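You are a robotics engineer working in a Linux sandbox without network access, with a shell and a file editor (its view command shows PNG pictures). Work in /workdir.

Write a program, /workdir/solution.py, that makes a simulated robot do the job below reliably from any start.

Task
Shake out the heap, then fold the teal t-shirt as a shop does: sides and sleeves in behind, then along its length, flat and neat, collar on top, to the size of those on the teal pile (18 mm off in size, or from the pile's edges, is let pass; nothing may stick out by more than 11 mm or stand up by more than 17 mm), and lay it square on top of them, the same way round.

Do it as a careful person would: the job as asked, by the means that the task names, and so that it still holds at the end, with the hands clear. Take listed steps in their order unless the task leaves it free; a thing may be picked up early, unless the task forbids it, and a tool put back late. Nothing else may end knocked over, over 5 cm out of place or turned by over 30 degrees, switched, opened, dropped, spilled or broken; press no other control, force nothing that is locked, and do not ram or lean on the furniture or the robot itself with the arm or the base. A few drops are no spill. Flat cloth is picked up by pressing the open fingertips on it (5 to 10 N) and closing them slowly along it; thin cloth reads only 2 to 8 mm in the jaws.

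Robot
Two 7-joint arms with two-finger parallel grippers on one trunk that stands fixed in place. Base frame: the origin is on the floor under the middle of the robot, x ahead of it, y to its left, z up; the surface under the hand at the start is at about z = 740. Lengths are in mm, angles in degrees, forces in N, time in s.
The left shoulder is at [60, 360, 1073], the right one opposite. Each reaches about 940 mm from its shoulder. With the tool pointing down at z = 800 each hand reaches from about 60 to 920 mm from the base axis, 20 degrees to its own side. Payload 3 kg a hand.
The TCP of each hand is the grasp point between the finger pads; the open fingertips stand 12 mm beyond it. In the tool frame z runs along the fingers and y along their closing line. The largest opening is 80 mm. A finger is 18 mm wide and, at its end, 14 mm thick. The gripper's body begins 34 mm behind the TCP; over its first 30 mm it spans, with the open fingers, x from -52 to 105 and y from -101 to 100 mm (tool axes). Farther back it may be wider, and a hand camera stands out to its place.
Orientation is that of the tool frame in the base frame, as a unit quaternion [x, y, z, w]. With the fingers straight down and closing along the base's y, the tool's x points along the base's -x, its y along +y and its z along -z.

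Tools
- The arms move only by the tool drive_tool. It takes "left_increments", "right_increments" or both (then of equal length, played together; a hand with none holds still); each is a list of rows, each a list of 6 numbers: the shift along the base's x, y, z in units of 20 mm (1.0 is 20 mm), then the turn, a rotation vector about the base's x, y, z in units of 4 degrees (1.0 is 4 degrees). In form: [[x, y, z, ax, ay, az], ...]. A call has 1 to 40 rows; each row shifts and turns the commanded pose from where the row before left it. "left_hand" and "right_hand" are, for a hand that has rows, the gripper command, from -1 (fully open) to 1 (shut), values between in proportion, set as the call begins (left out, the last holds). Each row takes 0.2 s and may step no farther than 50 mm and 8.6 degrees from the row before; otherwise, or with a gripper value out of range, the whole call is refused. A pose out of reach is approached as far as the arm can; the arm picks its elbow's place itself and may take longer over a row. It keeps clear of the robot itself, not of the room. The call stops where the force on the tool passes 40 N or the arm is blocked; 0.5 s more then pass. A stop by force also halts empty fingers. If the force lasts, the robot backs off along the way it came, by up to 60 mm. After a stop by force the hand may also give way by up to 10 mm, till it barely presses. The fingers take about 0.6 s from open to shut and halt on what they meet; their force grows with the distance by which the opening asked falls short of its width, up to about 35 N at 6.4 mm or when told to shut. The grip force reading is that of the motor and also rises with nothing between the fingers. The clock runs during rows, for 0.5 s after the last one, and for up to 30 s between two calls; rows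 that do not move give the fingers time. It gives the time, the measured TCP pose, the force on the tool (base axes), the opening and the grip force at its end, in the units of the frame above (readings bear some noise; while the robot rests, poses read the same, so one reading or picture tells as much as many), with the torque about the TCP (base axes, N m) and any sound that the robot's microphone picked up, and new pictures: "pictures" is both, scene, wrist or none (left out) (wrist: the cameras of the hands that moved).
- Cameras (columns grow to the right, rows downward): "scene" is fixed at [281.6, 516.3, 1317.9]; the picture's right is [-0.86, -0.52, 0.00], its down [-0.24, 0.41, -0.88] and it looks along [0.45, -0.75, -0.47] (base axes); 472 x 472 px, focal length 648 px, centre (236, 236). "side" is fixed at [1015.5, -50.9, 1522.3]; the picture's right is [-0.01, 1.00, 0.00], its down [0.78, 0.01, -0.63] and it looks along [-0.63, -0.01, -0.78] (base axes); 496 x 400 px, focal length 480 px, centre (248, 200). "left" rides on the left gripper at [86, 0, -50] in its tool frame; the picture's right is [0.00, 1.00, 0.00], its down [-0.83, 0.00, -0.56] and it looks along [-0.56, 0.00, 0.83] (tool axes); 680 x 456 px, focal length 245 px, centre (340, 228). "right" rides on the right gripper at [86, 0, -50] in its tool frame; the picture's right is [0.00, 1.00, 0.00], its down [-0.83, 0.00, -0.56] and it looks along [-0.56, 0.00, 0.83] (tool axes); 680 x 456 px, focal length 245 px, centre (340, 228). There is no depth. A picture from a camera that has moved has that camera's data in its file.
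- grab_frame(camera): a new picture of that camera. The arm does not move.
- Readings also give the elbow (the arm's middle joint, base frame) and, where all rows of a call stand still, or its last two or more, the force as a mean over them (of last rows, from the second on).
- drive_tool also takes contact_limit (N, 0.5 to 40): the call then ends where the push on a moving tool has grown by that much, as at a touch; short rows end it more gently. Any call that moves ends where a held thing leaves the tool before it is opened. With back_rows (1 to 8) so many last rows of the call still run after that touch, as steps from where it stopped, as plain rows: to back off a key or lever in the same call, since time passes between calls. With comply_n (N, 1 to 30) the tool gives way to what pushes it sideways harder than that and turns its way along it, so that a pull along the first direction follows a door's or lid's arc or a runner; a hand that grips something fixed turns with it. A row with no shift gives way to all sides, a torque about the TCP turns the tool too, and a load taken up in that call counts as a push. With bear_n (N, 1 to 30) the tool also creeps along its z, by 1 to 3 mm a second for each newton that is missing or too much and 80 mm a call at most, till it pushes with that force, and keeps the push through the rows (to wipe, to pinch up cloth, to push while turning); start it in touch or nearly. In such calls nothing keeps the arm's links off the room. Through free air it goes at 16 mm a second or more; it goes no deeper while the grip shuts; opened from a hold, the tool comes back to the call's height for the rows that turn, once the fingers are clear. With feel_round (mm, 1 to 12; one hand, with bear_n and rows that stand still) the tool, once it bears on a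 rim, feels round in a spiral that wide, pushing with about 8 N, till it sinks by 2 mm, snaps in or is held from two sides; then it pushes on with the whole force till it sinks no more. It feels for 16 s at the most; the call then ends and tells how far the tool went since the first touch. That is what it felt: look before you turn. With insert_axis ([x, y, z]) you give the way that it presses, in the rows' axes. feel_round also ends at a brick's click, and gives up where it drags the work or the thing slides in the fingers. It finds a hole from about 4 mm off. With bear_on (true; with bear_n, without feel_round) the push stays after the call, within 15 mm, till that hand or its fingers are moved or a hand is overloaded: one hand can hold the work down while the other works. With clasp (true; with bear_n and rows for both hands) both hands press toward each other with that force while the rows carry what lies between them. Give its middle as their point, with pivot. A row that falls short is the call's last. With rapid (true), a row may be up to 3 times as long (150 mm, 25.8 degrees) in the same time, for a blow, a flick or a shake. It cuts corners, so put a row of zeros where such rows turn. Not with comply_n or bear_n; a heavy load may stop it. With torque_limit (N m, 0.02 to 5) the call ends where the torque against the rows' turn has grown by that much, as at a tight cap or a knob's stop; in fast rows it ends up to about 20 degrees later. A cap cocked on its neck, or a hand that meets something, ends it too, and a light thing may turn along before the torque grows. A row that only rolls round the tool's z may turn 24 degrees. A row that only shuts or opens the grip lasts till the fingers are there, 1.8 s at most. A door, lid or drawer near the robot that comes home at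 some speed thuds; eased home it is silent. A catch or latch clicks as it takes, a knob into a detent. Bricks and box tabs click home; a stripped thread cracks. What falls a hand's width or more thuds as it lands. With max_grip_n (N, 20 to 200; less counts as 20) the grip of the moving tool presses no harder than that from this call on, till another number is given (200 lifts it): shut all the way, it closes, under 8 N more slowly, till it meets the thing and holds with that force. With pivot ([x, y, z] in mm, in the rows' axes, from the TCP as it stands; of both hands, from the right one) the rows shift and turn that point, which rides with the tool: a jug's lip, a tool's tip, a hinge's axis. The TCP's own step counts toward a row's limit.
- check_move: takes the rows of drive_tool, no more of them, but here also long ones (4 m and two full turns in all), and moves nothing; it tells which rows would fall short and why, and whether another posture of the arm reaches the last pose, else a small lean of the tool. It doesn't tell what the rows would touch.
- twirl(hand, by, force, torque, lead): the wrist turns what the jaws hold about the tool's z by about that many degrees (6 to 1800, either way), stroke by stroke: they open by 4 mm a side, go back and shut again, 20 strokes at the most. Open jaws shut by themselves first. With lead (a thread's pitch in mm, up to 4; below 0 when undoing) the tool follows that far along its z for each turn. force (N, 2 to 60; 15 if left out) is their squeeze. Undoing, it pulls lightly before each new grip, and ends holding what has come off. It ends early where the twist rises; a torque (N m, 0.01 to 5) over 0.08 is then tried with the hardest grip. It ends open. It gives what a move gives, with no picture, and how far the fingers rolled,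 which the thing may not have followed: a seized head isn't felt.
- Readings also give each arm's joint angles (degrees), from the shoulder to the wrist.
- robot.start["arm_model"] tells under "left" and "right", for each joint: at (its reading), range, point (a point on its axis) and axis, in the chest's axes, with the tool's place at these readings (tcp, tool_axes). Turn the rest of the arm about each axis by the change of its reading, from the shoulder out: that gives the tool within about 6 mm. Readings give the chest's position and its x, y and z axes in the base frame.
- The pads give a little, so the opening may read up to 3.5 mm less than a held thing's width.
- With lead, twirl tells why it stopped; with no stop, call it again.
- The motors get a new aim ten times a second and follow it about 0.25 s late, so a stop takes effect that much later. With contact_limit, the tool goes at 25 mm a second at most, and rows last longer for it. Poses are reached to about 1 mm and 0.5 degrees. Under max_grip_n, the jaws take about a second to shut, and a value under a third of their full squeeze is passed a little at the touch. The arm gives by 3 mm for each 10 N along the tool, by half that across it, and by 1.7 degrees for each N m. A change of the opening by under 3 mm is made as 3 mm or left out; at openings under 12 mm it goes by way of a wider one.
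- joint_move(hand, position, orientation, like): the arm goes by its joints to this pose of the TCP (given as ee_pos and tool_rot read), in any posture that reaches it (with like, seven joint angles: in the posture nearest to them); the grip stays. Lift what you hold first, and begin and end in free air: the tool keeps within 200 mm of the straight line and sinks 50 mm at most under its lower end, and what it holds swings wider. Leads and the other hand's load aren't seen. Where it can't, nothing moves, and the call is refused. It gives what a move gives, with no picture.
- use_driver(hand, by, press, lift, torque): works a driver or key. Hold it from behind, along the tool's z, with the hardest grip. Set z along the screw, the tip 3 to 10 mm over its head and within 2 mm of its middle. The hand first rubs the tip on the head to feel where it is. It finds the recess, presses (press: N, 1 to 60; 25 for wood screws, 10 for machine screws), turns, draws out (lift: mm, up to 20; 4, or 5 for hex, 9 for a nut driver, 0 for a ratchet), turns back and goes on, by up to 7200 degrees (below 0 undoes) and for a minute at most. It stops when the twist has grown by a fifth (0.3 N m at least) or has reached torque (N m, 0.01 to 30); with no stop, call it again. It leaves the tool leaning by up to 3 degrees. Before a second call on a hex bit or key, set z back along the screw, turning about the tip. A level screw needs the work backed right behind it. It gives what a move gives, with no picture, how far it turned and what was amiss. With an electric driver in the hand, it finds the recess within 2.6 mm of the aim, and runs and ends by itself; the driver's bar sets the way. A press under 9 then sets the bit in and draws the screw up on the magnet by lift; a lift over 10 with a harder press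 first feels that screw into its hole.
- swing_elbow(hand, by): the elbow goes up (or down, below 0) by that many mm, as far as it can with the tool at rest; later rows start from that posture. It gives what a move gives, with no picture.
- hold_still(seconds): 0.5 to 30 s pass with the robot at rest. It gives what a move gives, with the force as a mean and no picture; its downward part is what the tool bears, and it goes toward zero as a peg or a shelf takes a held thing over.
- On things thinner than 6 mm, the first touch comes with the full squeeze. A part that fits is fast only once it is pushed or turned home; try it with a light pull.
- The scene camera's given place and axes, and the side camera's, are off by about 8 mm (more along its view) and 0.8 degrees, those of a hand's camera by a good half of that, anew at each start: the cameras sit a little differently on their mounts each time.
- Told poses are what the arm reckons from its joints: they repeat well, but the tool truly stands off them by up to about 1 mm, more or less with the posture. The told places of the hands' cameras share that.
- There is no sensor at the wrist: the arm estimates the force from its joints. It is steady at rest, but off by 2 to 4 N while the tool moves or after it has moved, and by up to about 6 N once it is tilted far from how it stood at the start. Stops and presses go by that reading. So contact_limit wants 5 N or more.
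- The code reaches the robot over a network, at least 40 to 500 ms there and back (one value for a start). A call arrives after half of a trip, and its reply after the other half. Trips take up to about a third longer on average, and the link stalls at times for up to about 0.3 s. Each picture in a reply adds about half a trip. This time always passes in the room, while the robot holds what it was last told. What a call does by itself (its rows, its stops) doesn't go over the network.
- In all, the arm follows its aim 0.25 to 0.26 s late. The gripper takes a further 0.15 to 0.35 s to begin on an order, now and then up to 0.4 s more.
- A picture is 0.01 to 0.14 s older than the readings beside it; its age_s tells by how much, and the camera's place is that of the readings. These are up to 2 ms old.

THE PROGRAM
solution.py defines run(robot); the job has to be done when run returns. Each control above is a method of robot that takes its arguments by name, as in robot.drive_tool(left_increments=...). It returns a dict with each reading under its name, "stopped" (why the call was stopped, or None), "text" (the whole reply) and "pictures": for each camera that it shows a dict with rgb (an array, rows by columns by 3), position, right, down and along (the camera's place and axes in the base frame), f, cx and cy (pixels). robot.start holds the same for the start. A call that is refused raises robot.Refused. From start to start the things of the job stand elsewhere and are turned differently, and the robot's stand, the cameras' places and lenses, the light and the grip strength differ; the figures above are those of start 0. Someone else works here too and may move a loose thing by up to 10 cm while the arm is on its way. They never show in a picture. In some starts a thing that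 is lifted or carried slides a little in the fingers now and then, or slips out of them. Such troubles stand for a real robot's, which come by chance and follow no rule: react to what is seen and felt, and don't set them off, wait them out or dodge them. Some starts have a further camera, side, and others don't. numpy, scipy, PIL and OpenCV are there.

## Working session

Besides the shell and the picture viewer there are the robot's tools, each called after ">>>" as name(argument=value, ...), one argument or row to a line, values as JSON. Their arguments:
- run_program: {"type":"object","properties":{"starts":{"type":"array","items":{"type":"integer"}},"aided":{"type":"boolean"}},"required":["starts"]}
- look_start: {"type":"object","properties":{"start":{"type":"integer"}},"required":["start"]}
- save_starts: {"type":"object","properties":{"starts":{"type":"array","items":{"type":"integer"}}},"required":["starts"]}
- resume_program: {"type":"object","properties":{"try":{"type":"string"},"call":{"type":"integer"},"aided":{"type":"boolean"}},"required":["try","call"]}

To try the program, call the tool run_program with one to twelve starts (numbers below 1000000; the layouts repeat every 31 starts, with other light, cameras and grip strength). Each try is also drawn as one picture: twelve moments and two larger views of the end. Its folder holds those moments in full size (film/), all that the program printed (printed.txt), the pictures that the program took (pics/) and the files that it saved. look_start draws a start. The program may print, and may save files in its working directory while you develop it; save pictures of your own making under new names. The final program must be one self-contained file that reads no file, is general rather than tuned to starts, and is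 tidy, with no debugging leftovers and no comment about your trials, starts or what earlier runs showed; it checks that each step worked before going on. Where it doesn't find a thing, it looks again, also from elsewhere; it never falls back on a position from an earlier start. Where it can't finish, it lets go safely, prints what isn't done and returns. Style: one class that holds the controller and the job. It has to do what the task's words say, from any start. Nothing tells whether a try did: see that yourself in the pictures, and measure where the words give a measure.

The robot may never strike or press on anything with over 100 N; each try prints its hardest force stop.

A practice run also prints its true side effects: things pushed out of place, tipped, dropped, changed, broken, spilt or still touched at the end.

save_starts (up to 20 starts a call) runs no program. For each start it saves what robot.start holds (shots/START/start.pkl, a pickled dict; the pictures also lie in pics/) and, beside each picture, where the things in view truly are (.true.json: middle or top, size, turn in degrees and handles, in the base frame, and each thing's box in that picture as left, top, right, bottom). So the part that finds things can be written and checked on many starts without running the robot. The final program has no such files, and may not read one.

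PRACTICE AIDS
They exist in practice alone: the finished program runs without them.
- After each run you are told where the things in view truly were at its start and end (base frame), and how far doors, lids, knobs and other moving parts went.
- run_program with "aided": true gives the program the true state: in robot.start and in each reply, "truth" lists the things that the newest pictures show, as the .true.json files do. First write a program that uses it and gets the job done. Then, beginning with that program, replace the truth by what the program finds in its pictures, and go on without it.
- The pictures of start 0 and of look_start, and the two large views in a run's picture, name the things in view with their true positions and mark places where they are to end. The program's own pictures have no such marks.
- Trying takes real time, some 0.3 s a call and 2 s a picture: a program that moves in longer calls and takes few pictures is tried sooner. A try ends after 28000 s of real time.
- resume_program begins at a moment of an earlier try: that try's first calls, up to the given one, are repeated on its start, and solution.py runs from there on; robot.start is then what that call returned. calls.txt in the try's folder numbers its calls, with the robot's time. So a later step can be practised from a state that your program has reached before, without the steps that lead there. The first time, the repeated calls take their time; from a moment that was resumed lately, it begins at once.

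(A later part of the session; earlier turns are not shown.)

```bash
cd /workdir; sed -n 1,420p solution.py
```

```text
"""Shakes out a t-shirt, folds it as a shop does and lays it on the pile.

Each fold is made in the air: the hands pinch the cloth on the crease, lift it so that the rest hangs behind, and
lay it down again. All that is seen comes from the hand cameras, redrawn as seen from above.

A pose is (x, y, z, yaw, lean along x, lean along y); at yaw 0 the fingers close along the base's y.
A frame is (x, y, heading). In the shirt's pattern u runs from the collar to the hem and v across.
"""
import itertools
from types import SimpleNamespace

import cv2
import numpy as np
from scipy.optimize import least_squares
from scipy.spatial import cKDTree
from scipy.spatial.transform import Rotation

HANDS = ("left", "right")
DOWN = Rotation.from_quat([0, 1, 0, 0])
UP = np.array([0, 0, 1, 0, 0, 0])
WRIST_OVER = [-35, 30, 25, 138, -125, 10, -65]  # a posture that can point outward close to the trunk
TABLE = 740.0
PILE_TOP = TABLE + 41
HALF = np.array([(13, 0), (9, 28), (0, 51), (13, 64), (47, 147), (119, 266), (214, 210), (202, 169),
                 (478, 170)], float)  # half of the open shirt's outline: collar, shoulder, sleeve, side, hem
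LENGTH = HALF[-1, 0]
CREASE = 99  # from the shirt's middle line to where its sides are folded in
INSET = 18  # from the strip's edges to the pinches that fold it along its length
FAR_END = 122  # from the pile's middle to its collar end
PATS = ((55, 24), (55, -24), (80, 0), (28, 0), (0, -24), (0, 24), (-28, 0), (-55, 24), (-55, -24), (-103, -24),
        (-103, 24))
IN_PLACE = 43  # how far from where it stood the pile may be left
ASIDES = (78, 100, 55)  # ways for the left hand to lean, from the right arm's heading
TRIES = 14


# ---- geometry ----

def require(condition, trouble):
    if not condition:
        raise RuntimeError(trouble)


def unit(v):
    return np.asarray(v, float) / max(np.linalg.norm(v), 1e-9)


def heading(v):
    return np.degrees(np.arctan2(v[1], v[0]))


def wrapped(degrees):
    return (degrees + 180) % 360 - 180


def ray(degrees):
    return np.array([np.cos(np.radians(degrees)), np.sin(np.radians(degrees))])


def across(v):
    return np.array([-v[1], v[0]])


def rotation(pose):
    lean = Rotation.from_rotvec([pose[5], -pose[4], 0], degrees=True)
    return lean * Rotation.from_euler("z", pose[3], degrees=True) * DOWN


def leaned(point, z, yaw, lean):
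    """The leaned pose whose fingers stay in the upright plane that they have at that yaw."""
    tilt = Rotation.from_rotvec([lean[1], -lean[0], 0], degrees=True)
    ridge = tilt.inv().apply(np.cross(np.r_[across(ray(yaw)), 0], tilt.apply([0, 0, 1])))
    return np.r_[point, z, yaw + wrapped(heading(ridge) - yaw), lean]


def increments(track):
    """The rows of drive_tool that lead through these poses."""
    track = np.array(track)
    turns = Rotation.concatenate([rotation(p) for p in track])
    return np.c_[np.diff(track[:, :3], axis=0) / 20, (turns[1:] * turns[:-1].inv()).as_rotvec(degrees=True) / 4]


def place(frame, points):
    """Points given in a frame, in the base's axes."""
    axis = ray(frame[2])
    return np.asarray(points, float) @ np.array([axis, across(axis)]) + frame[:2]


def local(frame, points):
    """Points given in the base's axes, in a frame."""
    axis = ray(frame[2])
    return (np.asarray(points, float) - frame[:2]) @ np.array([axis, across(axis)]).T


def encloses(outline, point):
    return cv2.pointPolygonTest(outline.astype("f4"), tuple(float(c) for c in point), False) > 0


def box(length, width):
    return np.array([(1, 1), (-1, 1), (-1, -1), (1, -1)]) * [length / 2, width / 2]


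def trace(polygon, step=4.0):
    """Evenly spaced points round a polygon, with their outward normals."""
    ring = np.vstack([polygon, polygon[:1]])
    way = np.r_[0, np.cumsum(np.linalg.norm(np.diff(ring, axis=0), axis=1))]
    at = np.linspace(0, way[-1], max(int(way[-1] / step), 8), endpoint=False)
    points = np.c_[np.interp(at, way, ring[:, 0]), np.interp(at, way, ring[:, 1])]
    along = np.roll(points, -1, 0) - np.roll(points, 1, 0)
    along /= np.linalg.norm(along, axis=1, keepdims=True) + 1e-9
    turn = np.sign(cv2.contourArea(points.astype("f4"), oriented=True))
    return points, turn * np.c_[along[:, 1], -along[:, 0]]


def pattern(folded=0):
    """The traced outline of the shirt with so many of its sides folded in, the one of negative v first."""
    narrow = np.vstack([HALF[:4], (np.interp(CREASE, HALF[3:5, 1], HALF[3:5, 0]), CREASE), (LENGTH, CREASE)])
    far, near = (narrow if folded > k else HALF for k in (1, 0))
    return trace(np.vstack([far, near[:0:-1] * [1, -1]]))


def sleeve(side):
    """The stretch of the open shirt's outline round one sleeve."""
    points, normals = pattern()
    near = np.linalg.norm(points - (120, 180 * side), axis=1) < 125
    return points[near], normals[near]


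# ---- pictures ----

def project(cam, points):
    d = np.asarray(points, float) - cam["position"]
    depth = np.maximum(d @ cam["along"], 1e-3)
    return np.stack([cam["cx"] + cam["f"] * (d @ cam["right"]) / depth,
                     cam["cy"] + cam["f"] * (d @ cam["down"]) / depth], -1) - 0.5


def sight_lines(cam, pixels):
    p = np.asarray(pixels, float) + 0.5
    rays = (cam["along"] + np.outer((p[:, 0] - cam["cx"]) / cam["f"], cam["right"])
            + np.outer((p[:, 1] - cam["cy"]) / cam["f"], cam["down"]))
    return rays / np.linalg.norm(rays, axis=1, keepdims=True)


def corrected(cam, mount):
    """A hand camera's data with its mount's offset (mm) and twist (degrees), in its own axes, put right."""
    axes = np.array([cam["right"], cam["down"], cam["along"]])
    right, down, along = Rotation.from_rotvec(mount[3:6], degrees=True).as_matrix().T @ axes
    return dict(cam, position=cam["position"] + mount[:3] @ axes, right=right, down=down, along=along)


def top_view(cam, z, centre, half=520, step=1.5):
    """A picture redrawn as seen from straight above on a level plane, with masks of what is seen and what is teal."""
    origin, steps = np.asarray(centre, float) - half, step * np.arange(int(2 * half / step))
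    x, y = np.meshgrid(origin[0] + steps, origin[1] + steps)
    uv = np.clip(project(cam, np.stack([x, y, np.full_like(x, z)], -1)), -9, 9999).astype("f4")
    rgb = cv2.remap(cam["rgb"].astype("f4"), uv[..., 0], uv[..., 1], cv2.INTER_LINEAR)
    seen = (uv.min(-1) > 1) & (uv < np.array(cam["rgb"].shape[1::-1]) - 2).all(-1)
    r, g, b = cv2.split(cv2.GaussianBlur(rgb, (0, 0), 1.0))
    cold = (g + b) / 2
    teal = ((cold - r > 0.08 * (cold + r) + 2) & (g > 1.1 * r) & seen).astype("u1")
    teal = cv2.morphologyEx(teal, cv2.MORPH_OPEN, np.ones((3, 3), "u1"))
    return SimpleNamespace(cam=cam, z=z, origin=origin, step=step, rgb=rgb, seen=seen, teal=teal)


def cells(view, points):
    return np.round((np.asarray(points) - view.origin) / view.step).astype("i4")


def outlines(view, mask, least=4000):
    """The outlines of a mask's patches of at least that area, the largest first."""
    found = cv2.findContours(mask, cv2.RETR_EXTERNAL, cv2.CHAIN_APPROX_NONE)[0]
    found = sorted((c for c in found if cv2.contourArea(c) * view.step ** 2 > least), key=cv2.contourArea)
    return [c[:, 0] * view.step + view.origin for c in found[::-1]]


def prints(view, least=300):
    """The middles of the light patches that teal cloth surrounds."""
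    found, tree = cv2.findContours(view.teal, cv2.RETR_CCOMP, cv2.CHAIN_APPROX_NONE)
    middles = []
    for contour, link in zip(found, tree[0] if found else []):
        m = cv2.moments(contour)
        if link[3] >= 0 and m["m00"] * view.step ** 2 > least:
            red, _, blue = np.median(view.rgb[cv2.fillPoly(np.zeros_like(view.teal), [contour], 1) > 0], axis=0)
            if blue > 0.74 * red and red > 1.3 * np.median(view.rgb[view.teal > 0][:, 0]):
                middles.append(np.array([m["m10"], m["m01"]]) / m["m00"] * view.step + view.origin)
    return middles


def calibrate(shots, centre):
    """The mounts of the hand cameras at which the sight lines to the same features meet."""
    sift = cv2.SIFT_create(900, contrastThreshold=0.008, enable_precise_upscale=True)
    marks = []
    for _, cam in shots:
        view = top_view(cam, TABLE + 20, centre, 450, 1.6)
        grey = np.clip(view.rgb.mean(2), 0, 255).astype("u1")
        keys, codes = sift.detectAndCompute(grey, cv2.erode(view.seen.astype("u1"), np.ones((15, 15), "u1")))
        at = np.array([k.pt for k in keys]).reshape(-1, 2) * view.step + view.origin
        marks.append(SimpleNamespace(at=at, pixels=project(cam, np.c_[at, np.full(len(at), view.z)]), codes=codes))
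    pairs = []
    for (j, b), (i, a) in itertools.combinations(enumerate(marks), 2):
        if min(len(a.at), len(b.at)) > 1:
            good = np.array([(m.queryIdx, m.trainIdx) for m, n in cv2.BFMatcher().knnMatch(a.codes, b.codes, 2)
                             if m.distance < 0.8 * n.distance], int).reshape(-1, 2)
            good = good[np.linalg.norm(a.at[good[:, 0]] - b.at[good[:, 1]], axis=1) < 45]
            pairs.append((i, j, a.pixels[good[:, 0]], b.pixels[good[:, 1]]))

    def misses(mounts):
        cams = [corrected(cam, mounts.reshape(2, -1)[HANDS.index(hand)]) for hand, cam in shots]
        gaps = [mounts / np.tile([5, 5, 5, 0.5, 0.5, 0.5], 2)]
        for i, j, first, second in pairs:
            normal = np.cross(sight_lines(cams[i], first), sight_lines(cams[j], second))
            base = cams[i]["position"] - cams[j]["position"]
            gaps.append(normal @ base / (np.linalg.norm(normal, axis=1) + 0.03))
        return np.concatenate(gaps)

    x = np.zeros(12)
    for scale in (5.0, 1.0):
        x = least_squares(misses, x, loss="cauchy", f_scale=scale, max_nfev=15).x
    return dict(zip(HANDS, x.reshape(2, -1)))


# ---- shapes ----

def settle(model, outline, frame, reaches=(25, 15, 10, 7, 7), weights=1):
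    """Slides a traced model onto a seen outline; gives the frame and each model point's miss."""
    points, normals = model
    seen, seen_normals = trace(outline, 3.0)
    seen_normals = sum(np.roll(seen_normals, k, 0) for k in (-1, 0, 1)) / 3
    tree = cKDTree(np.c_[seen, 14 * seen_normals])
    frame = np.array(frame, float)
    for reach in (*reaches, None):
        p, n = place(frame, points), place(np.r_[0, 0, frame[2]], normals)
        miss, nearest = tree.query(np.c_[p, 14 * n])
        if reach is None:
            return frame, miss
        w = weights / (1 + (miss / reach) ** 4)
        arm = p - frame[:2]
        jacobian = np.c_[n, np.radians(arm[:, 0] * n[:, 1] - arm[:, 1] * n[:, 0])]
        gap = ((seen[nearest] - p) * n).sum(1)
        frame += np.linalg.solve(jacobian.T @ (jacobian * w[:, None]) + 0.05 * np.eye(3), jacobian.T @ (w * gap))


def closest(fits):
    return max(fits, key=lambda fit: np.sum(1 / (1 + (fit[1] / 10) ** 4)))


def match(model, outline, headings=range(0, 360, 8)):
    """The frame at which most of a traced model lies on a seen outline, with each point's miss."""
    size, cell = 192, 6.0
    middle = model[0].mean(0)
    seen, seen_normals = trace(outline)
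    origin = seen.mean(0) - cell * size / 2

    def field(points, normals):
        grid = np.zeros((size, size), complex)
        at = np.round(points / cell).astype(int) % size
        np.add.at(grid, (at[:, 0], at[:, 1]), normals[:, 0] + 1j * normals[:, 1])
        return np.fft.fft2(grid)

    k = np.fft.fftfreq(size)
    target = field(seen - origin, seen_normals) * np.exp(-2 * (np.pi * 1.5) ** 2 * (k[:, None] ** 2 + k ** 2))
    guesses = []
    for angle in headings:
        turn = np.r_[0, 0, angle]
        score = np.fft.ifft2(target * field(place(turn, model[0] - middle), place(turn, model[1])).conj()).real
        best = np.unravel_index(score.argmax(), score.shape)
        guesses.append((score.max(), np.r_[origin + cell * np.array(best) - place(turn, middle), angle]))
    return closest(settle(model, outline, frame) for _, frame in sorted(guesses, key=lambda g: -g[0])[:5])


def square_up(outline, frame, size):
    """Sets each side of a rectangle on the outline; gives its frame, its size and the share of it that was seen."""
    points, normals = trace(outline, 2.0)
    frame, size = np.array(frame, float), np.array(size, float)
    for reach in (30, 18, 10, 8):
        p, n = local(frame, points), local(np.r_[0, 0, frame[2]], normals)
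        sides, turns, weights, share = np.array([size / 2, -size / 2]).T, [], [], []
        for axis, (k, sign) in itertools.product((0, 1), enumerate((1, -1))):
            near = ((abs(p[:, axis] - sides[axis, k]) < reach) & (sign * n[:, axis] > 0.6)
                    & (abs(p[:, 1 - axis]) < 0.45 * size[1 - axis]))
            share.append(min(near.sum() * 2.0 / (0.9 * size[1 - axis]), 1))
            if near.sum() > 15:
                slope, sides[axis, k] = np.polyfit(p[near, 1 - axis], p[near, axis], 1)
                turns.append(slope if axis else -slope)
                weights.append(p[near, 1 - axis].var() * near.sum())
        turn = np.average(turns, weights=weights) if turns else 0.0
        frame = np.r_[place(frame, sides.mean(1)), frame[2] + np.degrees(turn)]
        size = sides[:, 0] - sides[:, 1]
    return frame, size, float(np.mean(share))


def find_pile(view):
    """The folded shirt that shows its print, as (frame with its axis toward the collar, size); else None."""
    size, to_middle, found = (225, 200), 39, []
    model = trace(box(*size))
    for middle, outline in itertools.product(prints(view, 4000), outlines(view, view.teal)):
        if encloses(outline, middle):
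            frame, _ = closest(settle(model, outline, np.r_[middle + to_middle * ray(a), a]) for a in range(0, 360, 15))
            found.append(min((square_up(outline, frame + [0, 0, a], size) for a in (0, 90, 180, 270)),
                             key=lambda f: np.linalg.norm(local(f[0], middle) + [to_middle, 0]) - 30 * f[2]))
    frame, size, share = max(found, key=lambda f: f[2], default=(None, None, 0))
    return (np.r_[frame[:2], wrapped(frame[2])], size) if share > 0.8 else None


def find_table(views, point):
    """Points on the outline of the table top round a point on it."""
    votes = seen = 0
    for view in views:
        r, _, b = cv2.split(cv2.blur(view.rgb, (3, 3)) + 1)
        warmth = np.log(r / b) + 0.15 * np.log(r)
        cloth = cv2.dilate(view.teal, np.ones((7, 7), "u1")) > 0
        near = cv2.circle(np.zeros_like(view.teal), tuple(cells(view, point)), int(190 / view.step), 1, -1) > 0
        wood = np.percentile(warmth[near & view.seen & ~cloth], 65)
        votes = votes + (((warmth > wood - 0.2) | cloth) & view.seen)
        seen = seen + view.seen
    top = cv2.morphologyEx((votes > 0.5 * seen).astype("u1"), cv2.MORPH_OPEN, np.ones((9, 9), "u1"))
    found = outlines(views[0], top)
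    require(found, "the table is not in sight")
    return trace(found[0])[0]


def find_edge(table, point, headings):
    """The table's edge that lies behind a point, as a frame whose axis points inward along one of the headings."""
    lines = []
    for angle in headings:
        depth = table @ ray(angle)
        facing = (depth < np.asarray(point) @ ray(angle)) & (np.linalg.norm(table - point, axis=1) < 600)
        counts, bins = np.histogram(depth[facing], np.arange(-1000, 1000, 3.0))
        counts = np.convolve(counts, [1, 2, 1], "same")
        lines.append((counts.max(), np.r_[(bins[counts.argmax()] + 1.5) * ray(angle), angle]))
    return max(lines, key=lambda line: line[0])[1]


def tips(outline):
    """(point, outward direction) of an outline's corners, the sharpest first."""
    points, _ = trace(outline, 3.0)
    found, kept = [], []
    for i in set(cv2.convexHull(points.astype("f4"), returnPoints=False)[:, 0]):
        a, b = (unit(points[(i + k) % len(points)] - points[i]) for k in (-15, 15))
        found.append((a @ b, points[i], -unit(a + b)))
    for _, tip, way in sorted(found, key=lambda t: -t[0]):
        if all(np.linalg.norm(tip - other) > 40 for other, _ in kept):
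            kept.append((tip, way))
    return kept


class ShirtFolder:
    def __init__(self, robot):
        self.robot = robot
        self.read = robot.start
        chest = np.array(robot.start["chest position"])
        self.shoulder = {h: chest + robot.start["arm_model"][h]["point"][0] for h in HANDS}
        self.aim = {h: self.measured(h, 0.0) for h in HANDS}
        self.mount = {h: np.zeros(6) for h in HANDS}
        self.pile = self.pile_size = self.edge = self.table_end = None
        self.depth = self.hem_side = self.lane = self.work = self.strip = None
        self.middle = self.outline = self.model = self.frame = self.next_corner = None
        self.face_up = self.laid = self.cramped = False
        self.missed, self.drawn = np.zeros(2), np.zeros(2)
        self.regrips = self.room = self.aside = 0

    # ---- the arms ----

    def measured(self, hand, near_yaw):
        turn = Rotation.from_quat(self.read[hand + "_tool_rot"])
        z = turn.apply([0, 0, 1])
        pose = np.r_[self.read[hand + "_ee_pos"], 0, unit(z[:2]) * np.degrees(np.arccos(np.clip(-z[2], -1, 1)))]
        yaw = (rotation(pose).inv() * turn).as_rotvec(degrees=True)[2]
        pose[3] = near_yaw + wrapped(-yaw - near_yaw)
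        return pose

    def moved(self, hand, dz):
        return self.aim[hand] + dz * UP

    def stretch(self, hand, pose):
        """How far the wrist is from the shoulder; the arm spans from 235 to 713."""
        lean = np.radians(np.linalg.norm(pose[4:]))
        z = np.r_[np.sin(lean) * unit(pose[4:]), -np.cos(lean)]
        to = pose[:3] - 207 * z - self.shoulder[hand]
        return np.hypot(to @ z, np.linalg.norm(to - (to @ z) * z) - 88)

    def distance(self, hand, point):
        return np.linalg.norm(point[:2] - self.shoulder[hand][:2])

    def outward(self, hand, point):
        return unit(np.asarray(point[:2]) - self.shoulder[hand][:2])

    def eased(self, hand, pose):
        """The pose, leaned as far as the table lets it and at last drawn in, until the arm reaches it."""
        pose = np.array(pose, float)
        pose[2] = max(pose[2], TABLE + 10)
        out = self.outward(hand, pose)
        side = 1 if hand == "right" else -1
        pose[3] = heading(out) + side * np.clip(side * (pose[3] - heading(out)), -108, 198)
        while self.stretch(hand, pose) < 235 and pose[4:] @ out > -30:
            pose[4:] -= 0.5 * out
        while self.stretch(hand, pose) > 713:
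            if pose[4:] @ out < min(60, 14 + (pose[2] - TABLE) / 2):
                pose[4:] += 0.25 * out
            else:
                pose[:2] -= 2 * out
        return pose

    def drive(self, rows, grip=None, **options):
        """One call of drive_tool; grip gives openings in mm."""
        arguments = {h + "_increments": r for h, r in rows.items()}
        arguments.update({h + "_hand": float(np.clip(1 - w / 40, -1, 1)) for h, w in (grip or {}).items()})
        self.read = self.robot.drive_tool(**arguments, **options)
        return self.read

    def leg(self, hand, start, end, count):
        """So many poses that the arm reaches, from one pose straight to another."""
        poses = [self.eased(hand, start + (end - start) * i / count) for i in range(count + 1)]
        return [p + (start - poses[0]) * (1 - i / count) for i, p in enumerate(poses)]

    def tracks(self, paths, speed, rapid):
        """Cuts the hands' paths into equally many rows, each within a row's limits; speed is in mm a row."""
        track = {h: [self.aim[h]] for h in paths}
        for k, step in enumerate(np.broadcast_to(speed, len(next(iter(paths.values()))))):
```

```bash
cd /workdir; sed -n 420,760p solution.py
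```

```text
        for k, step in enumerate(np.broadcast_to(speed, len(next(iter(paths.values()))))):
            ends = {h: (track[h][-1], self.eased(h, path[k])) for h, path in paths.items()}
            count = max(1, *(int(np.ceil(np.linalg.norm((b - a)[:3]) / step - 1e-6)) for a, b in ends.values()))
            while True:
                legs = {h: self.leg(h, *ends[h], count) for h in paths}
                rows = np.vstack([increments(poses) for poses in legs.values()])
                excess = max(np.linalg.norm(rows[:, 3:], axis=1).max() * 4 / 8.4,
                             np.linalg.norm(rows[:, :3], axis=1).max() * 20 / 49.8) / (3 if rapid else 1)
                if excess <= 1:
                    break
                count = max(count + 1, int(count * min(excess, 2)))
            for h in paths:
                track[h] += legs[h][1:]
        return track

    def glide(self, paths, speed=48.0, grip=None, rest=0, rapid=False, pictures="none"):
        """Moves one hand or both, in step, through poses; tells whether they got to the last."""
        track = self.tracks({h: np.atleast_2d(np.array(p, float)) for h, p in paths.items()}, speed, rapid)
        track = {h: t + t[-1:] * rest for h, t in track.items()}
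        total = len(next(iter(track.values()))) - 1
        for first in range(0, total, 40):
            part = {h: t[first:first + 41] for h, t in track.items()}
            reply = self.drive({h: increments(t).tolist() for h, t in part.items()}, grip,
                               rapid=rapid, pictures=pictures if first + 40 >= total else "none")
            cut = bool(reply["stopped"]) or "out of reach" in reply["text"]
            for h, poses in part.items():
                gaps = np.linalg.norm(np.array(poses)[:, :3] - reply[h + "_ee_pos"], axis=1)
                now = self.measured(h, poses[gaps.argmin() if cut else -1][3])
                self.aim[h] = now if cut or gaps[-1] > 25 else poses[-1]
            if cut:
                break
        return all(np.linalg.norm(self.aim[h] - t[-1]) < 12 for h, t in track.items())

    def swing(self, hand, pose, like=None):
        """Takes an empty hand to a pose by its joints, with the elbow outward unless a posture is given."""
        side = 1 if hand == "right" else -1
        self.read = self.robot.joint_move(hand=hand, position=pose[:3].tolist(),
                                          orientation=rotation(pose).as_quat().tolist(),
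                                          like=like or [-40, 5, 40, 130, 0, 50, float(-side * pose[3])])
        self.aim[hand] = self.measured(hand, pose[3])

    def travel(self, poses, grip=None, pictures="none"):
        """Takes empty hands through free air, by their joints if the straight way is barred."""
        if not self.glide(poses, 100, grip, rest=1, rapid=True, pictures=pictures):
            for h in sorted(poses, key=lambda h: -abs(poses[h][1])):
                self.swing(h, self.eased(h, poses[h]))
            require(self.glide(poses, 100, grip, rest=1, rapid=True, pictures=pictures), "a hand found no way")

    def reaches(self, paths, speed=48.0):
        """Whether the arms can glide through these poses, as far as the robot itself is in the way."""
        rows = {h + "_increments": increments(t[:41]).tolist() for h, t in self.tracks(paths, speed, False).items()}
        return "fall short" not in self.robot.check_move(**rows)["text"]

    @staticmethod
    def park(hand):
        side = 1 if hand == "left" else -1
        return np.array([500, side * 400, TABLE + 280, -side * 130, 0, 0], float)

    def withdraw(self, hands):
        """Takes empty hands away from each other, then out to their sides."""
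        for h in hands:
            apart = (self.aim[h] - self.aim[HANDS[h == "left"]])[:2]
            if np.linalg.norm(apart) < 280:
                self.glide({h: self.aim[h] + np.r_[70 * unit(apart), 40, 0, 0, 0]}, 30)
        for h in sorted(hands, reverse=True):
            self.swing(h, self.park(h))

    # ---- hands on cloth ----

    def touching(self, hand, point, yaw):
        """The pose in which both fingertips touch the table at a point, leaned as far as the reach asks."""
        way = ray(yaw + 180)  # toward the camera, which a lean the other way brings near the table
        for lean in sorted(range(-15, 33), key=abs):
            cos, sin = ray(lean)
            pose = np.r_[np.asarray(point) - 12 * sin * way, TABLE + 12 * cos + 6 * abs(sin), yaw, lean * way]
            if abs(lean) < 7 + 30 * abs(way @ self.outward(hand, point)) and 236 < self.stretch(hand, pose) < 711:
                return pose
        return None

    def grip_pose(self, hand, point, closing, slack):
        """A touching pose that closes along a heading, give or take a slack; None if out of reach."""
        azimuth = heading(self.outward(hand, point))
        side = 1 if hand == "right" else -1
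        for off in sorted(np.arange(-slack, slack + 1, 5), key=abs):
            twist = (side * (closing + off - 90 - azimuth) - 22) % 180 + 22
            pose = self.touching(hand, point, azimuth + side * twist)
            if pose is not None:
                return pose
        return None

    def holding(self, *hands):
        return all(0.9 < self.read[h + "_width"] < 25 for h in hands)

    def pinch(self, poses, opening, thick=3.0, force=7):
        """Presses the open fingertips on the cloth and closes them."""
        require(all(p is not None for p in poses.values()), "the cloth lies out of reach")
        grip = {h: opening for h in poses}
        if any(self.aim[h][2] < p[2] + 110 for h, p in poses.items()):
            self.glide({h: self.moved(h, max(p[2] + 110 - self.aim[h][2], 0)) for h, p in poses.items()}, grip=grip)
        if not self.glide({h: [p + 90 * UP, p + (thick + 25) * UP] for h, p in poses.items()}, (90, 35), grip, 1, True):
            self.travel({h: p + 90 * UP for h, p in poses.items()}, grip)
        require(self.glide({h: p + thick * UP for h, p in poses.items()}, 13), "a hand did not get to the cloth")
        still, shut = {h: [[0] * 6] for h in poses}, {h: 0 for h in poses}
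        if self.drive(still, shut, bear_n=force)["stopped"]:
            for _ in range(3):
                if not self.drive(still, shut)["stopped"]:
                    break
            force = 0
        for h in poses:
            self.aim[h] = self.measured(h, self.aim[h][3]) - 0.3 * force * UP  # the arm gives under the push
        require(self.holding(*poses), "a pinch came up empty")

    def carry(self, paths, *pace, **options):
        """Moves hands that hold the cloth."""
        arrived = self.glide(paths, *pace, **options)
        require(self.holding(*paths), "the cloth slipped out of a hand")
        require(arrived, "an arm was stopped on its way")

    def shake(self, hands, times):
        self.carry({h: [self.moved(h, -115), self.aim[h]] * times for h in hands}, 130, rapid=True)

    def abreast(self, hand, middle, half, z, yaw):
        """A hand's pose when both stand half to either side of a middle, slewed until the left one reaches."""
        for slew in range(45):
            offset = place(np.r_[0, 0, slew], half)
            if self.distance("left", middle + offset) < 885:
                break
        return np.r_[middle + (offset if hand == "left" else -offset), TABLE + z, yaw, 0, 0]

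    def lay(self, ends, way, height, tension, shakes=0, lead=0):
        """Lifts what the hands hold, and lays it down in a direction until they stand at their ends (x, y, yaw)."""
        middle, half = (ends["left"] + ends["right"])[:2] / 2, (ends["left"] - ends["right"])[:2] / 2

        def pose(h, back, z, pull=tension):
            return self.abreast(h, middle - back * way, half + unit(half) * pull / 2, z, ends[h][2])

        sweep = height - 8 + lead
        self.carry({h: [self.moved(h, 25), pose(h, sweep, height + 30 * bool(shakes))] for h in HANDS},
                   (25, 48), rest=0 if shakes else 3)
        if shakes:
            self.shake(HANDS, shakes)
        self.carry({h: [pose(h, sweep * 0.4 + 8, height * 0.4 + 13), pose(h, 22, 30), pose(h, 14, 22, 0)]
                    for h in HANDS}, (42, 30, 14))

    def let_go(self, hands, opening, rise=90):
        self.drive({h: [[0] * 6] for h in hands}, {h: opening for h in hands})
        self.glide({h: self.moved(h, rise) for h in hands}, 45)

    def lay_out(self, hand):
        """Lets the shirt hang from one hand, and lays it along the table."""
        first, end = place(self.lane, [(0, 0), (480, 0)] if hand == "left" else [(140, 0), (-30, 0)])
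        turn = np.r_[self.aim[hand][3], 0, 0]
        path = ((self.aim[hand][:2], 450), (first, 450), (end, 30))
        if not self.glide({hand: [np.r_[point, TABLE + z, turn] for point, z in path]}):
            self.glide({hand: np.r_[self.aim[hand][:2], TABLE + 70, turn]})
        self.middle = (first + end) / 2
        self.let_go([hand], 70, 120)
        self.withdraw([hand])

    def put_down(self):
        """Lays what is still held on the table, and takes both hands away."""
        laden = [h for h in HANDS if self.holding(h) and (self.aim[h][2] > TABLE + 45 or self.outline is None)][:1]
        others = [h for h in HANDS if h not in laden]
        self.glide({h: self.moved(h, 14) for h in others})
        self.let_go(others, 70, 90)
        self.withdraw(others)
        for hand in laden:
            self.lay_out(hand)

    # ---- looking ----

    def camera(self, hand):
        return corrected(self.read["pictures"][hand], self.mount[hand])

    def overhead(self, hand, point, height):
        """The pose that puts a hand's camera above a point, looking down."""
        azimuth = heading(self.outward(hand, point))
        side = 1 if hand == "right" else -1
        yaw = side * np.clip(180, side * azimuth + 150, side * azimuth + 200)
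        way = ray(yaw + 180)
        return np.r_[np.asarray(point) - 75 * way, TABLE + height - 88, yaw, 34 * way]

    def look(self, hand, point, height, z=4):
        """A top view round a point, drawn for what lies z above the table."""
        poses = {hand: self.overhead(hand, point, height)}
        other = HANDS[hand == "left"]
        if not self.holding(other):
            poses[other] = self.park(other)
        self.travel(poses, {h: 80 for h in poses}, "wrist")
        return top_view(self.camera(hand), TABLE + z, point)

    def see_pile(self, z=30):
        """Finds the top shirt of the pile from above, looking from several places if need be."""
        first = self.park("right")[:2] + (120, 140) if self.pile is None else self.pile[:2]
        for shift in ((0, 0), (-60, 120), (-60, -140), (90, 0)):
            found = find_pile(self.look("right", first + shift, 470, z))
            if found:
                self.pile, self.pile_size = found
                return True
        return False

    def see_pile_again(self):
        """Finds the pile anew. A small shift may be the robot's doing; a large one is someone else's."""
        before = self.pile[:2]
        found = self.see_pile()
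        if np.linalg.norm(self.pile[:2] - before) < 35:
            self.drawn += self.pile[:2] - before
        return found

    def shirt_outline(self, view):
        """The outline of the teal cloth that is not the pile, or None."""
        corners, eye = place(self.pile, box(*(self.pile_size + 36))), view.cam["position"]
        shadow = [eye[:2] + (corners - eye[:2]) * (eye[2] - view.z) / (eye[2] - z) for z in (TABLE, PILE_TOP)]
        hull = cv2.convexHull(np.vstack(shadow).astype("f4"))[:, 0]
        found = outlines(view, cv2.fillPoly(view.teal.copy(), [cells(view, hull)], 0), 9000)
        return found[0] if found else None

    def survey(self):
        """Calibrates the hand cameras, and finds the pile, the heap and the table's edge."""
        shots = []
        for left, right in (([560, 250, 1200, 0, -12, 0], [540, -250, 1200, 0, -12, 0]),
                            ([600, 200, 1180, -90, 0, 15], [600, -200, 1180, 90, 0, -15]),
                            ([640, 130, 1000, -180, 20, -15], [600, -220, 1000, 175, 20, 0]),
                            ([600, 200, 1200, -180, 30, 0], [560, -220, 1200, 175, 30, 0])):
            self.travel({"left": np.array(left), "right": np.array(right)}, pictures="wrist")
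            shots += [(h, self.read["pictures"][h]) for h in HANDS]
        self.mount = calibrate(shots, (650, -50))
        cams = [corrected(cam, self.mount[h]) for h, cam in shots]
        require(self.see_pile(), "the pile is not in sight")
        heaps = (self.shirt_outline(top_view(cam, TABLE + 10, (650, 0))) for cam in cams[::-2] + cams[-2::-2])
        self.middle = next((heap.mean(0) for heap in heaps if heap is not None), self.pile[:2])
        table = find_table([top_view(cam, TABLE, (600, 50), 600, 4) for cam in cams[:4] + cams[6:]], self.middle)
        self.edge = find_edge(table, self.middle, np.arange(-80, 80, 0.5))
        self.table_end = find_edge(table, self.pile[:2], [self.edge[2] + 90])

    def see_shirt(self, model, point, height, headings=range(0, 360, 8), within=10):
        """Fits a traced model to the shirt; gives the share that fits, of what is on the table."""
        view = self.look("left", point, height)
        self.outline = self.shirt_outline(view)
        require(self.outline is not None, "the shirt is not where it was laid")
        self.frame, miss = match(model, self.outline, headings)
        on_table = local(self.edge, place(self.frame, model[0]))[:, 0] > 0
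        self.model, self.middle = [part[on_table] for part in model], self.outline.mean(0)
        self.face_up = any(encloses(self.outline, middle) for middle in prints(view))
        return np.sum(miss[on_table] < within) / max(on_table.sum(), 1)

    def spot(self, point):
        """Where a point of the pattern lies, going by the part of the outline round it; also the heading there."""
        weights = np.exp(-(np.linalg.norm(self.model[0] - point, axis=1) / 130) ** 2) + 0.004
        frame, _ = settle(self.model, self.outline, self.frame, (30, 20, 12, 8, 8), weights)
        return place(frame, point), frame[2]

    def side_line(self, v):
        """The frame of the straight line through a folded side."""
        p = local(self.frame, trace(self.outline, 3.0)[0])
        p = p[(abs(p[:, 1] - v) < 45) & (p[:, 0] > 60) & (p[:, 0] < 450)]
        require(len(p) > 50, "a folded side is not in sight")
        slope, offset = np.polyfit(p[:, 0], p[:, 1], 1)
        return np.r_[place(self.frame, (0, offset)), self.frame[2] + np.degrees(np.arctan(slope))]

    def at(self, depth, side):
        """A place given by its depth from the table's edge and its way along that edge, to the left."""
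        return place(self.edge, (depth, side))

    def plan(self):
        """Sets out where the shirt is drawn out (lane), spread (work) and folded (strip), left of the pile."""
        near = -local(self.edge, self.shoulder["left"][:2])[0]
        free = local(self.edge, place(self.pile, box(*self.pile_size)))[:, 1].max() + (12 if self.cramped else 38)
        self.hem_side = max(free + 17, -130)
        self.depth = max(np.clip(200, 540 - near, 645 - near), 165)
        first = self.at(max(self.depth - 50, 150), max(self.hem_side + 110, 30))
        end = first + 581 * ray(self.edge[2] + 90)
        end -= max(self.distance("left", end) - 830, 0) * self.outward("left", end)
        self.lane = np.r_[end - 581 * unit(end - first), heading(end - first)]
        depth = max(np.clip(285, 500 - near, 615 - near), 140)
        collar, hem = self.at(depth, self.hem_side + LENGTH), self.at(max(depth, 200), self.hem_side)
        self.work = np.r_[collar, heading(hem - collar)]
        self.strip = np.r_[self.at(max(14, 350 - near) + CREASE, max(free, -130) + LENGTH), self.edge[2] - 90]

    # ---- shaking out ----

    def take_corner(self):
        """Pinches the shirt with the left hand by a sleeve, by the corner chosen before or by the sharpest one."""
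        for point, height in ((self.middle, 400), (place(self.work, (240, 0)), 560), (self.pile[:2] + (0, 150), 560)):
            outline = self.shirt_outline(self.look("left", point, height, z=8))
            if outline is not None:
                break
        self.laid = outline is None
        require(not self.laid, "the shirt is not in sight on the table")
        self.middle = outline.mean(0)
        corners = tips(outline)
        grips = [(tip - 22 * way, heading(way) + 90, 80) for tip, way in corners]
        if self.next_corner is not None:
            tip, way = min(corners, key=lambda corner: np.linalg.norm(corner[0] - self.next_corner))
            grips.insert(0, (tip - 14 * way, heading(way), 44))
        for side in (1, -1):
            frame, miss = match(sleeve(side), outline)
            if np.mean(miss < 8) > 0.84:
                grips.insert(0, (place(frame, (114, 232 * side)), frame[2] + 75 * side, 44))
        missed, self.missed, self.next_corner = self.missed, np.zeros(2), None
        for point, closing, opening in grips:
            pose = self.grip_pose("left", point, closing, 30)
            if pose is not None and local(self.edge, point)[0] > 15 and np.linalg.norm(point - missed) > 30:
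                self.missed = point
                self.pinch({"left": pose}, opening)
                self.missed = np.zeros(2)
                return
        raise RuntimeError("no corner of the shirt lies within reach")

    def take_tail(self):
        """Shakes the shirt by the corner in the left hand, draws it along the table and takes its far end too."""
        turn = np.r_[np.clip(self.aim["left"][3], -150, -40), 0, 0]
        high, *low = (np.r_[place(self.lane, (way, 0)), TABLE + z, turn]
                      for way, z in ((-20, 575), (500, 60), (581, 60)))
        self.carry({"left": [self.moved("left", 150), high]}, 70, rapid=True)
        self.shake(["left"], 2)
        self.carry({"left": low})
        outline = self.shirt_outline(self.look("right", place(self.lane, (150, 0)), 330))
        require(outline is not None, "the shirt's tail is not in sight")
        self.middle = outline.mean(0)
        lengths = np.linalg.norm(outline - self.aim["left"][:2], axis=1)
        tip = outline[lengths.argmax()]
        way = unit(tip - outline[np.linalg.norm(outline - tip, axis=1) < 45].mean(0))
        pose = self.grip_pose("right", tip - 14 * way, heading(way), 45)
        if pose is None or lengths.max() < 385:
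            self.glide({"left": self.moved("left", -25)})
            self.next_corner = tip
            raise RuntimeError("the shirt did not fall open")
        self.pinch({"right": pose}, 44)

    def lay_diagonal(self):
        """Shakes the shirt between both hands and lays it down toward the robot; the right hand keeps its hold."""
        span = min(np.linalg.norm(self.aim["left"][:2] - self.aim["right"][:2]) + 55, 490)

        def pose(h, beyond, z, slack=0):
            half = (span - slack) / 2
            middle = self.at(self.depth + beyond, self.hem_side + 10 + half)
            return self.abreast(h, middle, half * ray(self.edge[2] + 90), z, self.aim[h][3])

        self.carry({h: [self.moved(h, 90), pose(h, 0, 440)] for h in HANDS}, 60, rapid=True)
        self.shake(HANDS, 2)
```

```bash
cd /workdir; sed -n 760,1060p solution.py
```

```text
        self.shake(HANDS, 2)
        self.carry({h: [pose(h, 210, 350), pose(h, -120, 40), pose(h, -150, 22, 15)] for h in HANDS})
        self.let_go(["left"], 70)

    def find_side(self):
        """Checks that a sleeve shows and the right hand has the hem of that side; gives how far down it holds."""
        share = self.see_shirt(sleeve(1), self.at(self.depth, self.hem_side + 280), 520,
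                               self.edge[2] - 90 - np.arange(20, 70, 6))
        u, v = local(self.frame, self.aim["right"][:2])
        if share < 0.8 or not 320 < u < 520 or abs(v - 160) > 55:
            self.regrips += 1
            inward = max(205 - self.depth, 0) * ray(self.edge[2])
            self.carry({"right": self.aim["right"] + np.r_[inward, 0, 0, 0, 0]}, 15)
            free = self.outline[local(self.edge, self.outline)[:, 0].argmax()]
            self.next_corner = self.aim["right"][:2] if self.regrips % 3 else free
            raise RuntimeError("the hands did not hold a sleeve and the hem")
        require(self.face_up or not self.cramped, "the shirt lies face down, with no room to turn it over")
        return min(u + 35, 462)

    def spread(self, side, hem=462):
        """Takes shoulder and hem of one side, shakes the shirt and lays that side down last, farthest away."""
        for u in range(60, 110, 10):
            held = {"left": np.array([u, 113 + u / 4]), "right": np.array([hem, 158])}
            if self.distance("left", self.spot(held["left"] * [1, side])[0]) < 870:
                break
        self.pinch({h: self.grip_pose(h, self.spot(held[h] * [1, side])[0], self.frame[2] + 90, 90)
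                    for h in HANDS if not self.holding(h)}, 44)
        turn = wrapped(self.work[2] - self.frame[2])
        ends = {h: np.r_[place(self.work, held[h]), self.aim[h][3] + turn] for h in HANDS}
        self.carry({h: self.moved(h, 95) for h in HANDS})
        self.lay(ends, across(ray(self.work[2])), 420, 14, 2, 25)
        self.let_go(HANDS, 50)
        share = self.see_shirt(pattern(), place(self.work, (240, 0)), 520)
        require(share > 0.42 and abs(wrapped(self.frame[2] - self.work[2])) < 30, "the shirt does not lie flat")

    def shake_out(self):
        self.take_corner()
        self.take_tail()
        self.lay_diagonal()
        self.spread(1, self.find_side())
        if not self.face_up:
            self.spread(-1)
            require(self.face_up, "the shirt does not lie face up")

    # ---- folding ----

    def fold_near_side(self):
        held = {"left": (46, -CREASE), "right": (464, -CREASE)}
        spots = {h: self.spot(held[h]) for h in HANDS}
        self.pinch({h: self.grip_pose(h, point, turn + 90, 20) for h, (point, turn) in spots.items()}, 44)
        ends = {h: np.r_[place(self.strip, held[h]), self.aim[h][3] + wrapped(self.strip[2] - spots[h][1])]
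                for h in HANDS}
        self.lay(ends, -across(ray(self.strip[2])), 385, 20, 1, 30)
        self.let_go(HANDS, 34, 70)
        body = [part[pattern(1)[0][:, 1] < 195] for part in pattern(1)]
        share = self.see_shirt(body, place(self.strip, (240, 0)), 470, within=18)
        require(share > 0.92 and self.face_up, "the first side did not fold in cleanly")

    def fold_far_side(self):
        line = self.side_line(-CREASE)
        points = {h: place(line, (local(line, self.spot((u, CREASE))[0])[0], 2 * CREASE))
                  for h, u in zip(HANDS, (46, 464))}
        way = across(ray(line[2]))
        slack = {"left": 13 * self.cramped, "right": 0}  # a hand short of reach lays the far shoulder down loosely
        self.pinch({h: self.grip_pose(h, points[h] - slack[h] * way, heading(way), 20) for h in HANDS}, 44)
        self.lay({h: np.r_[points[h], self.aim[h][3]] for h in HANDS}, way, 191, 20)
        self.let_go(HANDS, 34, 70)

    def see_strip(self):
        """The frame where the strip is to be folded, heading to the collar, and half the way between the pinches."""
        self.withdraw(HANDS)
        share = self.see_shirt(pattern(2), place(self.strip, (240, 0)), 450)
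        require(share > 0.85 and self.face_up, "the second side did not fold in cleanly")
        axis = (self.side_line(-CREASE) + self.side_line(CREASE)) / 2
        p = local(axis, self.outline)
        hem = np.percentile(p[(p[:, 0] > p[:, 0].max() - 30) & (abs(p[:, 1]) < 80), 0], 60)
        u = (p[:, 0].min() + hem) / 2 - 11  # the collar's half lies outermost and uses up more in the bend
        v = p[abs(p[:, 0] - u) < 20, 1]
        return np.r_[place(axis, (u, (v.max() + v.min()) / 2)), wrapped(axis[2] + 180)], np.ptp(v) / 2 - INSET

    def pair(self, frame, half, z, roll=0, pitch=0):
        """Both hands to either side of a frame's axis, leaned inward, and leaned so that they reach and have room."""
        points = dict(zip(HANDS, place(frame, [(0, half), (0, -half)])))
        axes = np.r_[0, 0, frame[2]]
        lean, out = np.array([pitch, -roll], float), local(axes, self.outward("left", points["left"]))
        while np.linalg.norm(lean) < 66 and self.stretch("left", np.r_[points["left"], z, 0, place(axes, lean)]) > 711:
            lean += 0.5 * unit(75 * out - lean)
        leans = dict(zip(HANDS, place(axes, [lean, lean * [1, -1]])))
        aside = ray(heading(self.outward("right", points["right"])) + self.aside)
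        gap = (points["left"] - points["right"] - 3.5 * (leans["left"] - leans["right"])) @ aside
        leans["left"] -= min(max(self.room - gap, 0) / 3.5, 45) * aside
        return {h: leaned(points[h], z, frame[2] + turn, leans[h]) for h, turn in zip(HANDS, (-90, 90))}

    def follow(self, steps, speed, rest=0):
        """Carries the cloth with both hands close together, leaned so that the wrists have room and stay in range."""
        while True:
            choices = [*itertools.product(range(self.room, 301, 25), sorted(ASIDES, key=lambda a: a != self.aside))]
            for self.room, self.aside in choices + choices[:1]:
                poses = [self.pair(*step) for step in steps]
                paths = {h: [p[h] for p in poses] for h in HANDS}
                if self.reaches(paths, speed):
                    break
            arrived = self.glide(paths, speed, rest=rest)
            require(self.holding(*HANDS), "the cloth slipped out of a hand")
            if arrived:
                return
            require(self.room < 300, "an arm was stopped on its way")
            self.room += 25
            gone = np.argmin([np.linalg.norm((p - self.aim["right"])[:3]) for p in paths["right"]])
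            steps, speed = steps[gone:], 30

    def take_middle(self, frame, half):
        """Pinches both edges of the strip, the near one first, which then leans aside to let the other hand in."""
        points = dict(zip(HANDS, place(frame, [(0, half), (0, -half)])))
        poses = {"left": self.touching("left", points["left"], frame[2] - 90),
                 "right": self.grip_pose("right", points["right"], frame[2], 40)}
        require(all(p is not None for p in poses.values()), "the strip lies out of reach")
        self.swing("left", self.eased("left", poses["left"] + 140 * UP))
        self.pinch({"left": poses["left"]}, 76, 8, 9)
        inward = np.r_[unit(points["left"] - points["right"]), 0, 0, 0, 0]
        tight = poses["right"] + 18 * inward
        for self.room, self.aside in itertools.product(range(225, 301, 25), ASIDES):
            aside = self.pair(frame, half, TABLE + 52)["left"]
            if self.reaches({"left": [aside] * 3, "right": [self.aim["right"], tight + 90 * UP, tight]}):
                break
        self.carry({"left": [self.moved("left", 15), aside]}, 25)
        self.travel({"right": poses["right"] + 110 * UP}, {"right": 76}, "wrist")
        outline = self.shirt_outline(top_view(self.camera("right"), TABLE + 4, points["right"]))
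        require(outline is not None, "the strip's far edge is not in sight")
        p = local(frame, outline)
        crept = p[abs(p[:, 0]) < 20, 1].min() + half + INSET
        self.pinch({"right": poses["right"] + np.clip(crept, 0, 15) * inward}, 76, 8, 9)
        self.carry({"right": self.moved("right", 25)}, 25)

    def over_pile(self, u, v=0):
        """A frame over the pile; a shirt folded with little room opens out to the left, and is set that much right."""
        return np.r_[place(self.pile, (u, v - 3 * self.cramped)), self.pile[2]]

    def fold_onto_pile(self):
        """Lifts the strip by its middle, so that it folds in two, and lays it on the pile from the far end."""
        frame, half = self.see_strip()
        self.take_middle(frame, half)
        span, roll, pitch = 60, 17, 10
        clear = frame + np.r_[60 * unit((600, 0) - frame[:2]), -8]
        beside = self.over_pile(20, 200)
        self.follow([(frame, half, TABLE + 60), ((frame + clear) / 2, span + 10, TABLE + 180, 12),
                     (clear, span + 5, TABLE + 290, roll),
                     *((clear + (beside - clear) * share, span, PILE_TOP + 275, roll) for share in (0.33, 0.66, 1)),
                     (self.over_pile(FAR_END), span, PILE_TOP + 275, roll)], 32, rest=3)
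        self.room = 200
        self.follow([(self.over_pile(FAR_END), span, PILE_TOP + 235, roll),
                     (self.over_pile(-3), span, PILE_TOP + 112, roll, pitch / 2),
                     (self.over_pile(-81), span, PILE_TOP + 46, roll, pitch),
                     (self.over_pile(-91), half, PILE_TOP + 30, 0, pitch)], (42, 42, 30, 14))
        self.laid = True
        self.let_go(HANDS, 44, 80)
        self.withdraw(HANDS)

    # ---- at the pile ----

    def pressing(self, u, v):
        """The right hand's pose in touch with the top of the pile; None if out of reach."""
        pose = self.touching("right", place(self.pile, (u, v)), self.pile[2] + 180)
        return None if pose is None else pose + (PILE_TOP - TABLE) * UP

    def shove(self, pose, speed):
        """Takes the right hand down to a pose's height and on to it, again where a jolt has stopped it."""
        for _ in range(8):
            self.glide({"right": [np.r_[self.aim["right"][:2], pose[2:]], pose]}, (3, speed))
            if not self.read["stopped"]:
                return

    def shortfall(self, margin):
        """How far the pile must come for the left hand to reach over its far end."""
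        hand = place(self.pile, (FAR_END + margin, 60))
        for shift in range(0, 300, 5):
            point = hand - shift * ray(self.edge[2])
            if self.stretch("left", np.r_[point, PILE_TOP + 240, 0, 64 * self.outward("left", point)]) < 712:
                break
        return shift

    def push_pile(self, goal, within, leans):
        """Pushes the pile by its lowest shirt until it stands at an offset from where it was found."""
        for lean, like in itertools.product(leans, (None, WRIST_OVER)):
            shift, before = goal - self.drawn, self.pile[:2].copy()
            if np.linalg.norm(shift) < within:
                return
            turn = 90 * round(wrapped(heading(shift) - self.pile[2]) / 90)
            axis, half = ray(self.pile[2] + turn), 107 if turn % 180 else FAR_END
            behind, end = (np.r_[before - half * axis + offset, TABLE + 19, heading(axis) + 180, lean * axis]
                           for offset in (-28 * axis, shift - 8 * unit(shift)))
            try:
                self.swing("right", behind + 100 * UP, like)
            except self.robot.Refused:
                continue
            if self.glide({"right": behind}, 25, {"right": 80}) and abs(self.aim["right"][2] - behind[2]) < 3:
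                self.shove(end, 10)
            back = self.aim["right"] - np.r_[30 * axis, 0, 0, 0, 0]
            self.glide({"right": [back, back + 110 * UP]}, 30)
            self.pile[:2] = before + shift / 2
            require(self.see_pile(30 + 20 * self.laid), "the pile is not in sight")
            self.drawn += self.pile[:2] - before
        require(np.linalg.norm(goal - self.drawn) < within, "the pile did not go where it was pushed")

    def make_room(self):
        """Plans the work; where the left hand would not reach it, nudges the pile aside and keeps close to it."""
        self.plan()
        if not self.cramped and self.distance("left", place(self.work, (60, 128))) > 860:
            self.cramped = True
            spare = local(self.table_end, self.pile[:2] - self.drawn)[0] - 110
            self.push_pile(-np.clip(spare, 0, IN_PLACE - 6) * ray(self.table_end[2]), 10, (8, 0))
            self.plan()

    def draw_pile_near(self):
        """If the pile is too far for the left hand, presses on it and draws it nearer."""
        require(self.see_pile_again(), "the pile is not in sight")
        for _ in range(6):
            if self.shortfall(0) == 0:
                return
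            before, pose = self.pile[:2], self.pressing(-15, 0)
            require(pose is not None, "the pile lies out of reach")
            self.travel({"right": pose + 50 * UP}, {"right": 80})
            self.glide({"right": pose + 6 * UP}, 15)
            self.shove(pose + np.r_[-(self.shortfall(12) + 8) * ray(self.edge[2]), -11, 0, 0, 0], 6)
            self.glide({"right": self.moved("right", 90)}, 30)
            require(self.see_pile(), "the pile is not in sight")
            self.drawn += self.pile[:2] - before
        require(self.shortfall(-15) == 0, "the pile lies out of reach")

    def push_pile_back(self):
        self.push_pile(np.zeros(2), IN_PLACE, (28, 22, 16))

    def pat(self):
        poses = [pose for pose in itertools.starmap(self.pressing, PATS) if pose is not None]
        path = [pose + dz * UP for pose in poses for dz in (42, 7, 7, 42)]
        self.travel({"right": path[0] + 30 * UP}, {"right": 80})
        self.glide({"right": path}, (45, 18, 18, 42) * len(poses))

    def check_stack(self):
        """Checks that the shirt keeps within the pile's edges and shows its print where the pile did."""
        view = self.look("right", self.pile[:2], 430, z=52)
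        self.outline = next((o for o in outlines(view, view.teal) if encloses(o, self.pile[:2])), None)
        require(self.outline is not None, "the shirt is not on the pile")
        overhang = abs(local(self.pile, self.outline)).max(0) - self.pile_size / 2 - (11, 7)
        offsets = [abs(local(self.pile, middle) - (-45, 0)) / (25, 19) for middle in prints(view, 4000)]
        require(overhang.max() < (17 if self.cramped else 11) and any(offset.max() < 1 for offset in offsets),
                "the shirt does not lie square on the pile")

    def take_from_pile(self):
        pose = self.grip_pose("right", place(self.pile, (50, -40)), self.pile[2], 90)
        require(pose is not None, "the pile lies out of reach")
        self.laid = False
        self.pinch({"right": pose + (PILE_TOP - TABLE) * UP}, 80, 12, 10)
        self.put_down()

    # ---- the job ----

    def attempt(self):
        if self.edge is None:
            self.survey()
        else:
            if self.laid:
                self.take_from_pile()
            self.see_pile_again()
        self.make_room()
        self.shake_out()
        self.fold_near_side()
        self.fold_far_side()
        self.draw_pile_near()
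        self.fold_onto_pile()
        self.pat()
        self.check_stack()

    def succeeds(self, step):
        try:
            step()
        except (RuntimeError, ValueError, self.robot.Refused) as trouble:
            print(f"Setback: {trouble}.")
            return False
        return True

    def persist(self, step, times, left_undone):
        """Does a step, again if need be; after a setback the hands put down what they hold."""
        for _ in range(times):
            if self.succeeds(step):
                return
            self.succeeds(self.put_down)
        print(f"Not done: {left_undone}.")

    def run(self):
        self.persist(self.attempt, TRIES, "the shirt does not lie folded on the pile")
        self.persist(self.push_pile_back, 2, "the pile is not back in its place")


def run(robot):
    ShirtFolder(robot).run()
```

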